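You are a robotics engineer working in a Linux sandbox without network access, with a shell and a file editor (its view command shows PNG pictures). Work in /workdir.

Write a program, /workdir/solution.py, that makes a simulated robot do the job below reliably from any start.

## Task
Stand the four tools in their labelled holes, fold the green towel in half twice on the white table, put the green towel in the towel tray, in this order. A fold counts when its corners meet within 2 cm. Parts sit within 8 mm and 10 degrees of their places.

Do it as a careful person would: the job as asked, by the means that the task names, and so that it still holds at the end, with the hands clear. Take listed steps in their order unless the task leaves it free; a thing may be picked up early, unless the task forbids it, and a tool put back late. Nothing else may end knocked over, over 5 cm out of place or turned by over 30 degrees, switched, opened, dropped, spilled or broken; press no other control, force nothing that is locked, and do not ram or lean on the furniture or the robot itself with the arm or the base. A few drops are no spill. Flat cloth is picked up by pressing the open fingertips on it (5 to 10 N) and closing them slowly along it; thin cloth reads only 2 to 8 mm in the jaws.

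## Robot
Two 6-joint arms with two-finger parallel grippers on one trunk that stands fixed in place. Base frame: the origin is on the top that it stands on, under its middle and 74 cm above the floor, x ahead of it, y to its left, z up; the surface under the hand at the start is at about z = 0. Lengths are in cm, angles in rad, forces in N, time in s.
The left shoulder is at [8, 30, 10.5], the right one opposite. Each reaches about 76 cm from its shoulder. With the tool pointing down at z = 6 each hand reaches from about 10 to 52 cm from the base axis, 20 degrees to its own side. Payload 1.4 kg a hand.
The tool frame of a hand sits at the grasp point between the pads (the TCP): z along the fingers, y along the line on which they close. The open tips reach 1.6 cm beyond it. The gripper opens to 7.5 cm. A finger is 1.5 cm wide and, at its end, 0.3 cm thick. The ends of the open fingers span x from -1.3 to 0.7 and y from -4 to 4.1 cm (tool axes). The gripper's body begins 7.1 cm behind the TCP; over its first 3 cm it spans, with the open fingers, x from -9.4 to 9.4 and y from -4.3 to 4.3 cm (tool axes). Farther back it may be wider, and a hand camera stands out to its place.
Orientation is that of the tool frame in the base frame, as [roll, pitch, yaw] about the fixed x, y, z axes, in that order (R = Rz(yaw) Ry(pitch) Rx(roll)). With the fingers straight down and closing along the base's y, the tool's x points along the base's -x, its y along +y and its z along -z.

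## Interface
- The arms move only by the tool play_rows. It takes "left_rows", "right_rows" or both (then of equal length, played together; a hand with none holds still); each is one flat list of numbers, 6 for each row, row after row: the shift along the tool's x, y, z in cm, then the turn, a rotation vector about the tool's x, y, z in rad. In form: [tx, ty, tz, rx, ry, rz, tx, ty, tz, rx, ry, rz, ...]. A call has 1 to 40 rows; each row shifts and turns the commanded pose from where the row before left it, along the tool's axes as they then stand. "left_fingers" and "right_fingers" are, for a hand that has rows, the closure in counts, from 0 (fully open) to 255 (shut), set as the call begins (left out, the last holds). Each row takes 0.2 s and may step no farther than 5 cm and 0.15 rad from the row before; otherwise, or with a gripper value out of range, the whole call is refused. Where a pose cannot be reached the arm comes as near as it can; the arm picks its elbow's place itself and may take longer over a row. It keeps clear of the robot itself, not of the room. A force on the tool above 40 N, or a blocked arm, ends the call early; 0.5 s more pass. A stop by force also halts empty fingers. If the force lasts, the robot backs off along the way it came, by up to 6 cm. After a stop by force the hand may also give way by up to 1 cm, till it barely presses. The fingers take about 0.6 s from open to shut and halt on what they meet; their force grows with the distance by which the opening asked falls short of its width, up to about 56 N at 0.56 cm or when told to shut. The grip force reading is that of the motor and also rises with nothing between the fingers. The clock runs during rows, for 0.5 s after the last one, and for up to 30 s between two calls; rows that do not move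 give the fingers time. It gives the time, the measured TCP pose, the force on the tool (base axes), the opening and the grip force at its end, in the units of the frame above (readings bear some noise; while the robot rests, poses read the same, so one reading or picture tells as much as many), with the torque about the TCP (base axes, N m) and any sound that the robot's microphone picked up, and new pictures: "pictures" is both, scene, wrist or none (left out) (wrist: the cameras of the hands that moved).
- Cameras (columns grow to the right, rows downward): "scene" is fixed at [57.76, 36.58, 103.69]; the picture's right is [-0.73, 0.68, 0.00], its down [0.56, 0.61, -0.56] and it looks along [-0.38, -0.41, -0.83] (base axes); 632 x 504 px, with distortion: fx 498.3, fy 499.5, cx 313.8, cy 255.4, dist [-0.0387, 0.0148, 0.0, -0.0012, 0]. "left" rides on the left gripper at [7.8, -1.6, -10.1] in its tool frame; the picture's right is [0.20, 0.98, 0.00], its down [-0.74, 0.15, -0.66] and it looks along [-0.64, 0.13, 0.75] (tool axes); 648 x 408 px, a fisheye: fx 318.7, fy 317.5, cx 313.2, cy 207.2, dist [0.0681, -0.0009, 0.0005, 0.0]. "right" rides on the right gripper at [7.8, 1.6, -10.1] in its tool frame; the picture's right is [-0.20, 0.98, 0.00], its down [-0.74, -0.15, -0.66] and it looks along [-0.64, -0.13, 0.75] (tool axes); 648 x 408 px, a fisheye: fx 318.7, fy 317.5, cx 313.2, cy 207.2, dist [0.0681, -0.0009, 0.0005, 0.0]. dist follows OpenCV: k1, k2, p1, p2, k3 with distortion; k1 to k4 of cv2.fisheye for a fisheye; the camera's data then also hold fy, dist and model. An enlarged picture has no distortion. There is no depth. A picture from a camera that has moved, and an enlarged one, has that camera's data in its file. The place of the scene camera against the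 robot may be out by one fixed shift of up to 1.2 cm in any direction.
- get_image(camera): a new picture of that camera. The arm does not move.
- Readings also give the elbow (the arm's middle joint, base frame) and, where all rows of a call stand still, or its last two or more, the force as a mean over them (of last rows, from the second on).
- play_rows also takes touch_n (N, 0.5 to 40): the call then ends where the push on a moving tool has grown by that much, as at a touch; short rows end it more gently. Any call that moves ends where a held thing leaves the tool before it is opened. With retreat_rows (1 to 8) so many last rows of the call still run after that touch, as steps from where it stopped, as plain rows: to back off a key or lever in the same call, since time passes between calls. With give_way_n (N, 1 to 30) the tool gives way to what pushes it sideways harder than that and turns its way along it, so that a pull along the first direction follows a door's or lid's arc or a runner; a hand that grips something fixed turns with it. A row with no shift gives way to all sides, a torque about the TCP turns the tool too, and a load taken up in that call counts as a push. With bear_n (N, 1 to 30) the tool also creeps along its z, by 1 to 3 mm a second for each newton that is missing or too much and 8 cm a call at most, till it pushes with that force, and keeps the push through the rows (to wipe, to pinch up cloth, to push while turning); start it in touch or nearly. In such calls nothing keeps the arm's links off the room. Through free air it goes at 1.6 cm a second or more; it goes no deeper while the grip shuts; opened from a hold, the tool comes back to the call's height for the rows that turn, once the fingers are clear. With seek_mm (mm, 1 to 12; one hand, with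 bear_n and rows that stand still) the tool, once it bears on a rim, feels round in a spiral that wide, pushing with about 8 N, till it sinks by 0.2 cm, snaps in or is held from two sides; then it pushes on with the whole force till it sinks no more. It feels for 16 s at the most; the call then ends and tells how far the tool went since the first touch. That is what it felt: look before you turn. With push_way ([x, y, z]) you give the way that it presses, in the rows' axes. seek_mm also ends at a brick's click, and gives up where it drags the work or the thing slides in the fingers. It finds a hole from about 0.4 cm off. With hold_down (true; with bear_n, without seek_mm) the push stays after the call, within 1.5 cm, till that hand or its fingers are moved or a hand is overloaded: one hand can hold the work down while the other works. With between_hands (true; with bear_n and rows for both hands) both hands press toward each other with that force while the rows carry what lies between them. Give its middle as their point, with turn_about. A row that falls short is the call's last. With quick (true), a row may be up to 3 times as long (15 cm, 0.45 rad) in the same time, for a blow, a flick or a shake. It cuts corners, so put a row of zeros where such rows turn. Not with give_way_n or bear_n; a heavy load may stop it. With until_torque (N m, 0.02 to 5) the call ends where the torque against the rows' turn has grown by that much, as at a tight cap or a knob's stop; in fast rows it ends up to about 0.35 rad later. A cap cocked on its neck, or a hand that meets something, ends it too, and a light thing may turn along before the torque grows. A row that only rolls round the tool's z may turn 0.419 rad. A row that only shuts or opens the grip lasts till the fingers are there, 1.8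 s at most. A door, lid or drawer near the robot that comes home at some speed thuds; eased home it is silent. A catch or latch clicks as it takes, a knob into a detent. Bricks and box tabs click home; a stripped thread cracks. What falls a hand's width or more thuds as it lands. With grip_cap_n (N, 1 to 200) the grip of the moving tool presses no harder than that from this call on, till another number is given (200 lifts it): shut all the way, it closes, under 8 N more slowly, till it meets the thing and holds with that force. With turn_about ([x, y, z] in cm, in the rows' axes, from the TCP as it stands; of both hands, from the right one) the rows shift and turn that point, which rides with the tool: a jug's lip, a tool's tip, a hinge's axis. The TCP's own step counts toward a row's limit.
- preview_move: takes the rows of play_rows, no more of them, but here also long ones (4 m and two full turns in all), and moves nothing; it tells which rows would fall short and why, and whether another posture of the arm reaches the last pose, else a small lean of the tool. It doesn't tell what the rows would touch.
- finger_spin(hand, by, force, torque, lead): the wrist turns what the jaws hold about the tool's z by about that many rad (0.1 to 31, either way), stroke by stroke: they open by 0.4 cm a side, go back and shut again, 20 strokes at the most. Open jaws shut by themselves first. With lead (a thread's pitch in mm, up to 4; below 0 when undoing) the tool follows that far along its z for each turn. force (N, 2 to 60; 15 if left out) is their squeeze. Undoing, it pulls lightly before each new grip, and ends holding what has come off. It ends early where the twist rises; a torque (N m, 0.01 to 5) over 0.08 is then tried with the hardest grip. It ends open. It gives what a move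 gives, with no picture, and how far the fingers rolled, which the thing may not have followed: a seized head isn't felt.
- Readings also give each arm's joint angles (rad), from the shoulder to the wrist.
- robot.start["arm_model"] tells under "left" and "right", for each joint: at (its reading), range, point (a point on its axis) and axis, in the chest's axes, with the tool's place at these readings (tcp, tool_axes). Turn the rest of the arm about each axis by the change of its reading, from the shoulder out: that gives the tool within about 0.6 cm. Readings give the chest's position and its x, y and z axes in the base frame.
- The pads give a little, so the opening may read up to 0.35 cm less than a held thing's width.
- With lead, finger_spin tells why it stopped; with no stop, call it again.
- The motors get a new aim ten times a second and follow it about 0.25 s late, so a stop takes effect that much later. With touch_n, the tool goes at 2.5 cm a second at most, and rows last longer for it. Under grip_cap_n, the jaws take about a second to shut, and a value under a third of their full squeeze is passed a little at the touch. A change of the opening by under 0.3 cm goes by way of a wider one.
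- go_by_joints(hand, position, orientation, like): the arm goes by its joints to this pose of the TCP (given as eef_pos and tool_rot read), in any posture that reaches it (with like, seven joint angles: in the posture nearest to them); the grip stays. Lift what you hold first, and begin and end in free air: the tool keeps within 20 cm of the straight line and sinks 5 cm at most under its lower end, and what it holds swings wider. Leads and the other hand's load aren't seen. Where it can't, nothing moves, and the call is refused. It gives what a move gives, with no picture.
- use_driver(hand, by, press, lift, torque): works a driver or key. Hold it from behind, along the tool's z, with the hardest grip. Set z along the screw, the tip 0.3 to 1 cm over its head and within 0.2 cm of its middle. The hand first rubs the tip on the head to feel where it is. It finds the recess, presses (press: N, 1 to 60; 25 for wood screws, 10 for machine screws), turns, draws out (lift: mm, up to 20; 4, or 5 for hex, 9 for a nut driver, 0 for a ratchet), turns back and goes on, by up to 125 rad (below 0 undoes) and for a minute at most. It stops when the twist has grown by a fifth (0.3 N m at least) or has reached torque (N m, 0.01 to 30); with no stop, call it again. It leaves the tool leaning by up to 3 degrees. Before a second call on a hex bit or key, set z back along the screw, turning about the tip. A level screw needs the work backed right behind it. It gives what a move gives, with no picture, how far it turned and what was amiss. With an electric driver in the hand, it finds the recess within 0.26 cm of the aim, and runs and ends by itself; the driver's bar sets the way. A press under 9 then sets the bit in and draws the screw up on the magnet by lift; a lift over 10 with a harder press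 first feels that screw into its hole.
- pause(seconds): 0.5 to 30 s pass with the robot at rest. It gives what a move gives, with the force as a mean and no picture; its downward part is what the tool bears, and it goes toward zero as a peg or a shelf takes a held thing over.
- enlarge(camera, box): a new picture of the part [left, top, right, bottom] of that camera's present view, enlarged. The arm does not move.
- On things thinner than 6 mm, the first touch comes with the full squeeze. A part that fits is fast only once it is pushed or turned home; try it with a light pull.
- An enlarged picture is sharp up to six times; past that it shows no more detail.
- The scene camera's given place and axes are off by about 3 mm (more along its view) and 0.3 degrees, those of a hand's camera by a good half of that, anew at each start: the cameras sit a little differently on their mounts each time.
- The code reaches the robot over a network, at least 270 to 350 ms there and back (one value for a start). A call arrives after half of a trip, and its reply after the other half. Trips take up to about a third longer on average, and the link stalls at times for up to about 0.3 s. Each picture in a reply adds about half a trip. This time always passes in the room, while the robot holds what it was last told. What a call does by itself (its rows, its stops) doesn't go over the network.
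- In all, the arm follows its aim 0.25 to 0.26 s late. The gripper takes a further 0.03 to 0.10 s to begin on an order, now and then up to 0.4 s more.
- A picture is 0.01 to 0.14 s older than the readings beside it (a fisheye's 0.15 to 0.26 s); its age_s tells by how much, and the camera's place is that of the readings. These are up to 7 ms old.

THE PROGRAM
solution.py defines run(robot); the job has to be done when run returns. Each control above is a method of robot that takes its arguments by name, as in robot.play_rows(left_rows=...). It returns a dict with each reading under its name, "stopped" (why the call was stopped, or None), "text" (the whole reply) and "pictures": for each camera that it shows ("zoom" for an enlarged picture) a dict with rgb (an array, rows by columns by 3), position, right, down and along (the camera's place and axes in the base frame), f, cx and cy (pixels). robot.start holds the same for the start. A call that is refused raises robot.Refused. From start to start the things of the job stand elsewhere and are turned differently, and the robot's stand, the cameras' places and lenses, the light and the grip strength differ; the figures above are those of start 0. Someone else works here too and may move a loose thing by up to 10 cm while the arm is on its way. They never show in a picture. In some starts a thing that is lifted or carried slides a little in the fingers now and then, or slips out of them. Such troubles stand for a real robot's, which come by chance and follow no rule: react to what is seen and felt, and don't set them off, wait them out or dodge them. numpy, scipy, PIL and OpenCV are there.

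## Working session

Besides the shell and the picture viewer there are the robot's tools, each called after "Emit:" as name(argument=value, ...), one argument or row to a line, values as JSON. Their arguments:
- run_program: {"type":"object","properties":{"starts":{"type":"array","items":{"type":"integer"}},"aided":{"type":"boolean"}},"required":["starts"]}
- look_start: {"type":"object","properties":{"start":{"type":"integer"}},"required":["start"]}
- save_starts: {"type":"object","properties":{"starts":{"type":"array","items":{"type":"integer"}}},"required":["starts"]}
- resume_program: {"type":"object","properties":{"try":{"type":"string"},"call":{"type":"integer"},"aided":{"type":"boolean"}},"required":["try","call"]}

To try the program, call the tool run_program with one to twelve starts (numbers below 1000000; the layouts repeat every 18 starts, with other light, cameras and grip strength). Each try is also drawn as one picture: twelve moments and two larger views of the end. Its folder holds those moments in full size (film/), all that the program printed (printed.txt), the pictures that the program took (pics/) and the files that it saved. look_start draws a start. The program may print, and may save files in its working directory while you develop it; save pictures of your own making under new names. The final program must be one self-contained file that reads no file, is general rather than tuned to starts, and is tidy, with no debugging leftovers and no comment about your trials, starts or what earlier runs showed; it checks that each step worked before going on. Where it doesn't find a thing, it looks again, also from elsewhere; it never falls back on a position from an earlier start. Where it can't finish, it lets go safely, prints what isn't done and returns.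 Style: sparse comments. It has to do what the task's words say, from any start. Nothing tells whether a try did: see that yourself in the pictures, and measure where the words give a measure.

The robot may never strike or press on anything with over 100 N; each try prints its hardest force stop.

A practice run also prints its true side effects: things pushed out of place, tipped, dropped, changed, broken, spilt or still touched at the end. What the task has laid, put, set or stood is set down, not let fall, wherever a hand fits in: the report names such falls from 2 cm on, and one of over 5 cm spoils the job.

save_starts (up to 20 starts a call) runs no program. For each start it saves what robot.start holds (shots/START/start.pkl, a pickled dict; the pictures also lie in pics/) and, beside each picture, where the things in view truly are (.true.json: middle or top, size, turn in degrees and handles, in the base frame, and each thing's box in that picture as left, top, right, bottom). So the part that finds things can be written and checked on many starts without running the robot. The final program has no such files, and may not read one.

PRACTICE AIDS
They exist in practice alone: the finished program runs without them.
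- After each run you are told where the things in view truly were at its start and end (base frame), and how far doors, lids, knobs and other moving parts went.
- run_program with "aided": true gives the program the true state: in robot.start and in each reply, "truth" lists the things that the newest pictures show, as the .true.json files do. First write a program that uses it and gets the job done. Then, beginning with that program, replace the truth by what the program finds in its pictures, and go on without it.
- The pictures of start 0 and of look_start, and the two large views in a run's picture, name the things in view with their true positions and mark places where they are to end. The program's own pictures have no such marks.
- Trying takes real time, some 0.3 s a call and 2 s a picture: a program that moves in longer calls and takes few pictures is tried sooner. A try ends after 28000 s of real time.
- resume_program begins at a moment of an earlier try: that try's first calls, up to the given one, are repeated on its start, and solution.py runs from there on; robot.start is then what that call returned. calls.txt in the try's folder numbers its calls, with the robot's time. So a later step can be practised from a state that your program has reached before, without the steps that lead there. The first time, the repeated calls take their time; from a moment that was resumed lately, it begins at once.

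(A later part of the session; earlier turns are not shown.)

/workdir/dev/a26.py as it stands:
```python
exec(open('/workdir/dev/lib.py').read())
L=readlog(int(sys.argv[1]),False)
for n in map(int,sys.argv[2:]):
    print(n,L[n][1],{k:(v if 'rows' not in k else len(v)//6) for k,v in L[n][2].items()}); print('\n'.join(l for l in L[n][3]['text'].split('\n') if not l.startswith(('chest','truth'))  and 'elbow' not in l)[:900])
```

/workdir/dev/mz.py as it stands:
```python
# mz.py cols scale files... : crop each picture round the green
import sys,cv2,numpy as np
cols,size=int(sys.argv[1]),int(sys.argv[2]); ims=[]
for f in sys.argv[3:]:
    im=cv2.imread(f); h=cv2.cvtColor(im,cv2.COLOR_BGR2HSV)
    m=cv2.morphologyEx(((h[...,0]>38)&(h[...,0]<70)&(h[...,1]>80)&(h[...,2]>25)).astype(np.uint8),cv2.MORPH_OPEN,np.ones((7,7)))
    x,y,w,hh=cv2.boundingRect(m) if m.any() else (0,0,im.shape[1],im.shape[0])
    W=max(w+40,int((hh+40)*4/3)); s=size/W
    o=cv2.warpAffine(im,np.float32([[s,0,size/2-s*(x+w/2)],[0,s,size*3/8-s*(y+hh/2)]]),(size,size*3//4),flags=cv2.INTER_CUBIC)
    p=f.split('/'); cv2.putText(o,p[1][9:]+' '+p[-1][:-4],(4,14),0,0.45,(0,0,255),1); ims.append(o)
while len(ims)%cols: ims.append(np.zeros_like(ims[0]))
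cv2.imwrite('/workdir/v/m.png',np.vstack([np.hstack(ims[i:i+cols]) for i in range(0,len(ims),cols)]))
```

```bash
cd /workdir && ls runs/007_start4/pics | grep png | tr '\n' ' '; P=runs/028_start4/pics && python3 dev/mz.py 2 760 $(ls runs/007_start4/pics/*zoom.png | sed -n '1p') $P/243_zoom.png $P/248_zoom.png $P/265_zoom.png; sed -n 60,135p src/50_tools.py
```

```text
    def __init__(self, grip=None, goal=None, room=-9.0, score=-99.0):
        self.grip, self.goal, self.room, self.score = grip, goal, room, score


def best_of(transfers):
    return max(transfers, key=lambda transfer: transfer.score, default=Transfer())


class ToolJob:
    def __init__(self, rig, heap=()):
        self.rig, self.arm, self.heap = rig, rig.right, list(heap)
        self.rack, self.loose, self.placed, self.held = None, {}, {}, None
        self.handled, self.failures = [], dict.fromkeys(TOOLS, 0)

    def others(self, tool=None):
        return {other: pose for other, pose in {**self.loose, **self.placed}.items() if other is not tool}

    def obstacles(self, without=None):
        found = [rod(pose.to_world(0.5 * UP), pose.to_world((tool.length - tool.radius + 0.2) * UP), tool.radius)
                 for tool, pose in self.others(without).items()]
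        return found + ([] if self.rack is None else [block(self.rack, RACK_SOLIDS[1][0])])

    def space(self, opening, without=None, held=None):
        return Space(self.arm, self.obstacles(without) + self.heap, opening, held and load_of(without, held))

    def mouth(self, tool):
        return self.rack.to_world(HOLES[tool.hole])

    def views(self):
        """Pictures of the table with the doubt in their camera's place, the handiest first."""
        for middle, half in (((29, -41), (20, 21)), ((28, 5), (22, 28)), ((0, -45), (16, 18))):
            spots = Map(np.subtract(middle, half), np.add(middle, half), 5.0).points(2)
            self.rig.stand_aside(self.arm, spots, self.obstacles() + self.heap)
            yield self.rig.zoom(box_corners(at(middle, 5), at(half, 5))), 0.0
        for yaw, reach in ((-0.6, 22), (-1.1, 18), (0.1, 24), (0.9, 24), (-0.4, 33), (-1.7, 18)):
            lookout = Pose(self.arm.base + reach * heading(yaw) + 22 * UP, pointing(yaw, 0.4))
            self.rig.travel(self.space(FULL_OPENING), lookout, jaws=FULL_OPENING, rest=1)
            yield self.rig.hand_view(self.arm), 0.5

    def survey(self):
        """Finds the rack and every tool that is not yet in its hole."""
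        self.loose = {}
        for view, doubt in self.views():
            for tool in [tool for tool in (CLEANER, GLUE, NEEDLES, BRUSH) if tool not in self.others()]:
                seat = self.rack and Pose(self.mouth(tool) - HOLE_DEPTH * UP, np.eye(3))
                if seat and tool in self.handled and stands_in_hole(view, tool, seat, self.others()):
                    self.placed[tool] = seat
                elif (pose := find_tool(view, tool, self.others(), doubt, self.rack)) is not None:
                    self.loose[tool] = pose
            self.rack = self.rack or find_rack(view, self.others(), doubt)
            if self.rack is not None and len(self.others()) == len(TOOLS):
                break
        note("survey", {t.name: (p.to_world([0, 0, t.length / 2]), round(np.degrees(bearing(p.rot[:, 2])) + 90)) for t, p in self.loose.items()}, [t.name for t in self.placed])
        if self.rack is None:
            raise Failed("the rack is not to be seen")

    def room_to_pick(self, grip):
        grasp = grip.pose(self.loose[grip.tool])
        if min(self.arm.margin(grasp), self.arm.margin(grasp.raised(grip.rise))) < 0.04:
            return -9.0
        space = self.space(grip.jaws, grip.tool)
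        return min(space.room(grasp.raised(height)) for height in (0, 2, grip.rise))

    def best_goal(self, tool, held, places, roll=0.0):
        """The best hand pose that brings the held tool to one of the places."""
        space, options = self.space(2 * tool.radius + 1.6, tool), []
        for place in places:
            goal = hand_holding(place, held)
            depth = HOLE_DEPTH if place.pos[2] > HOLE_DEPTH else 0
            spare = min(self.arm.margin(goal.raised(height)) for height in (-depth, 1))
            if spare > 0.03:
                room = min(space.room(goal.raised(height)) for height in (0.2 - depth, -depth / 3, 1.5))
                score = min(room, 1.5) + 3 * min(spare, 0.12) - 0.2 * abs(self.arm.inverse(goal)[5] - roll)
                if not is_standing(place):
                    score -= abs(wrap(bearing(-place.rot[:, 2]) - bearing(goal.pos - self.arm.base)))
                options.append(Transfer(None, goal, room, score))ls: cannot access 'runs/007_start4/pics': No such file or directory
ls: cannot access 'runs/007_start4/pics/*zoom.png': No such file or directory
```

View /workdir/v/m.png

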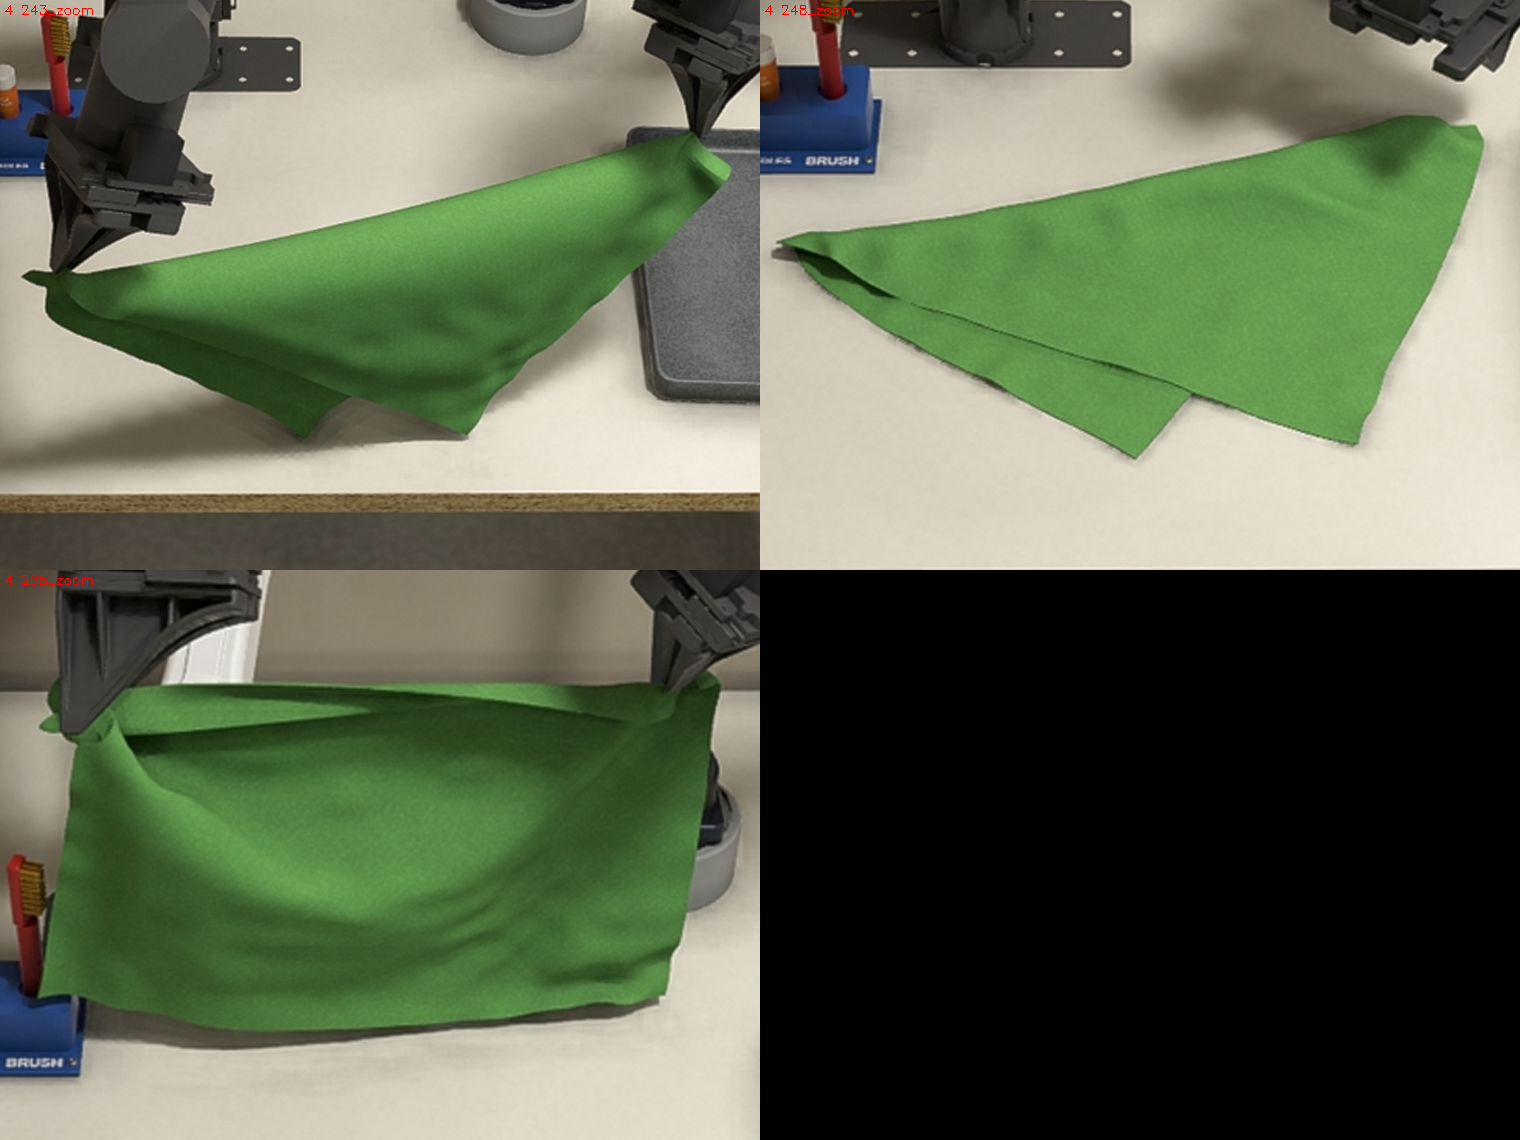

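```bash
cd /workdir && sed -n 290,375p src/50_tools.py; grep -n "def \|^class \|^[A-Z_, ]* = " src/40_things.py; python3 dev/a26.py 31 17 | cut -c1-300 | head -40
```

```text
    def let_go(self):
        rig, arm = self.rig, self.arm
        self.held = None
        rig.go(arm, arm.pose, jaws=min(arm.opening + 1.6, FULL_OPENING), rest=3)
        away = UP if arm.pose.rot[2, 2] < -0.75 else unit(0.3 * UP - arm.pose.rot[:, 2])
        path = [arm.eased(arm.pose.moved(distance * away), 0.02) for distance in (1.2, 2.4, 3.6)]
        rig.go(arm, arm.pose, *takewhile(bool, path), step=1.5)

    def set_down(self, tool, goal):
        self.carry(tool, goal.raised(2.0))
        if is_standing(Pose(goal.pos, goal.rot @ self.held.rot)):
            foot = goal.to_world(self.held.pos)
            self.sight_held(tool)
            goal = self.plumb(goal.rot, foot)
            self.rig.go(self.arm, goal.raised(1.5), step=0.6, swing=0.05)
        self.rig.go(self.arm, goal.raised(-1.8), step=0.25, touch_n=4)
        note("set down", self.arm.pose.pos - goal.pos, truth_of(tool))
        self.let_go()

    def free_hand(self, tool):
        """Sets down what is still in the fingers."""
        if self.held is None or not self.holds(tool):
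            return self.let_go()
        ends = [] if tool is BRUSH else [self.best_goal(tool, self.held, self.standing_places(tool))]
        if not ends or ends[0].room < 0.3:
            ends.append(self.best_goal(tool, self.held, self.lying_places(tool)))
        if best_of(ends).goal is None:
            raise Failed(f"there is no place to set the {tool.name} down")
        self.set_down(tool, best_of(ends).goal)

    def choose(self):
        """Tools on the rack come first, then standing ones, since they are in the way of the others."""
        def rank(tool):
            where = self.loose[tool]
            return self.failures[tool] // 2, where.pos[2] < RACK_TOP, not is_standing(where), tool is BRUSH

        plans = {}
        for tool in [tool for tool in TOOLS if tool in self.loose and rank(tool) == min(map(rank, self.loose))]:
            plans[tool] = self.plan_upright(tool)
            if plans[tool].room > 0.9:
                break
        return max(plans.items(), key=lambda item: item[1].room)

    def advance(self, tool, plan):
        standing = is_standing(self.loose[tool])
        note("plan", tool.name, plan.room, plan.grip and {k: round(v, 2) for k, v in vars(plan.grip).items() if k != "tool"}, plan.goal and self.arm.inverse(plan.goal))
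        direct = standing or tool is BRUSH
        if not standing and plan.room < 0.9 and self.handled.count(tool) % 3 < 2:
            clearing = self.plan_clearing(tool)
            note("clearing", clearing.room, clearing.grip and {k: round(v, 2) for k, v in vars(clearing.grip).items() if k != "tool"})
            if clearing.room > plan.room:
                plan, direct = clearing, False
        if plan.room < 0.1:
            raise Failed(f"there is no room to move the {tool.name}")
        if not direct:
            self.pick(plan.grip)
            return self.set_down(tool, plan.goal)
        hole = self.sight_hole(tool, plan.goal)
        self.pick(plan.grip)
        self.insert(tool, plan.goal.rot, *hole)
        seat = Pose(self.arm.pose.to_world(self.held.pos), self.arm.pose.rot @ self.held.rot)
        self.let_go()
        if not stands_in_hole(self.rig.hand_view(self.arm), tool, seat, self.others()):
            self.loose[tool] = seat
            raise Failed(f"the {tool.name} does not seem to stand in its hole")
        self.placed[tool] = Pose(self.mouth(tool) - HOLE_DEPTH * UP, aligning(seat.rot[:, 2], UP) @ seat.rot)

    def run(self):
        for _ in range(20):
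            if len(self.placed) < len(TOOLS):
                self.survey()
            if not self.loose or min(self.failures[tool] for tool in self.loose) >= 5:
                break
            tool, plan = self.choose()
            try:
                self.advance(tool, plan)
            except Failed as problem:
                print("Trying again:", problem)
                self.failures[tool] += 1
                self.free_hand(tool)

    def undone(self):
        return [f"the {tool.name} is not in its hole" for tool in TOOLS if tool not in self.placed]


1:class Tool:
4:    def __init__(self, name, colour, radius, length, solids, grip, hole):
11:CLEANER = Tool("plate cleaner", "teal", 1.75, 11.6,
15:GLUE = Tool("bed glue", "purple", 1.3, 9.2,
17:NEEDLES = Tool("needle tube", "orange", 0.9, 7.4,
19:BRUSH = Tool("brush", "red", 0.7, 13.0,
22:TOOLS = (NEEDLES, GLUE, CLEANER, BRUSH)
25:RACK_TOP, HOLE_DEPTH = 3.4, 3.0
26:HOLES = np.array([[0, y, RACK_TOP] for y in (-6.72, -1.87, 2.63, 7.03)])
27:HOLE_RADII = (1.9, 1.45, 1.06, 0.86)
28:RACK_SOLIDS = [(box_corners([0.95, 0, 0.15], [3.38, 9.75, 0.15]), 1),
33:def lying(foot, direction):
38:def is_standing(pose):
42:def hidden_by(view, others, point):
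49:def tool_cue(view, tool, point, others):
56:def fit_tool(cue, guess, height, spread, blurs=(6, 3, 1.5)):
64:def find_tool(view, tool, others, doubt=0.0, rack=None):
93:def stands_in_hole(view, tool, seat, others):
103:def rack_cue(view, others):
111:def hole_contrast(view, rack, hole, shifts):
121:def find_hole(view, rack, hole, slack=0.5):
129:def find_rack(view, others, doubt=0.0):
17 play_rows {'grip_cap_n': 200, 'left_rows': 1, 'left_fingers': 255, 'right_rows': 1, 'right_fingers': 255}
clock: 543.1
left_eef_pos: [19.93, -6.7, 1.95]
left_tool_rot: [-3.14, 0.0, 1.909]
left_ft_force: [0.9, -1.2, 9.6]
left_mean force: [0.65, -1.01, 9.06]
left_torque: [-0.05, 0.0, -0.04]
left_gripper_width: 0.19
left_finger_force: 25.9
left_joint angles: [1.21, 0.695, 0.0, 1.309, 1.138, 1.569, -0.021]
right_eef_pos: [32.79, -39.58, 1.81]
right_tool_rot: [-3.136, -0.312, -1.229]
right_ft_force: [-1.6, 2.7, 9.4]
right_mean force: [-1.13, 2.97, 9.0]
right_torque: [0.06, 0.01, 0.01]
right_gripper_width: 0.2
right_finger_force: 53.5
right_joint angles: [-0.037, -0.026, 0.0, 2.391, 0.654, 1.859, -1.967]
left joints allow a turn about the tool's z of: [2.094, -2.094]
right joints allow a turn about the tool's z of: [4.189, 0.0]
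hardest press of base, trunk or arm so far: 35 N
```

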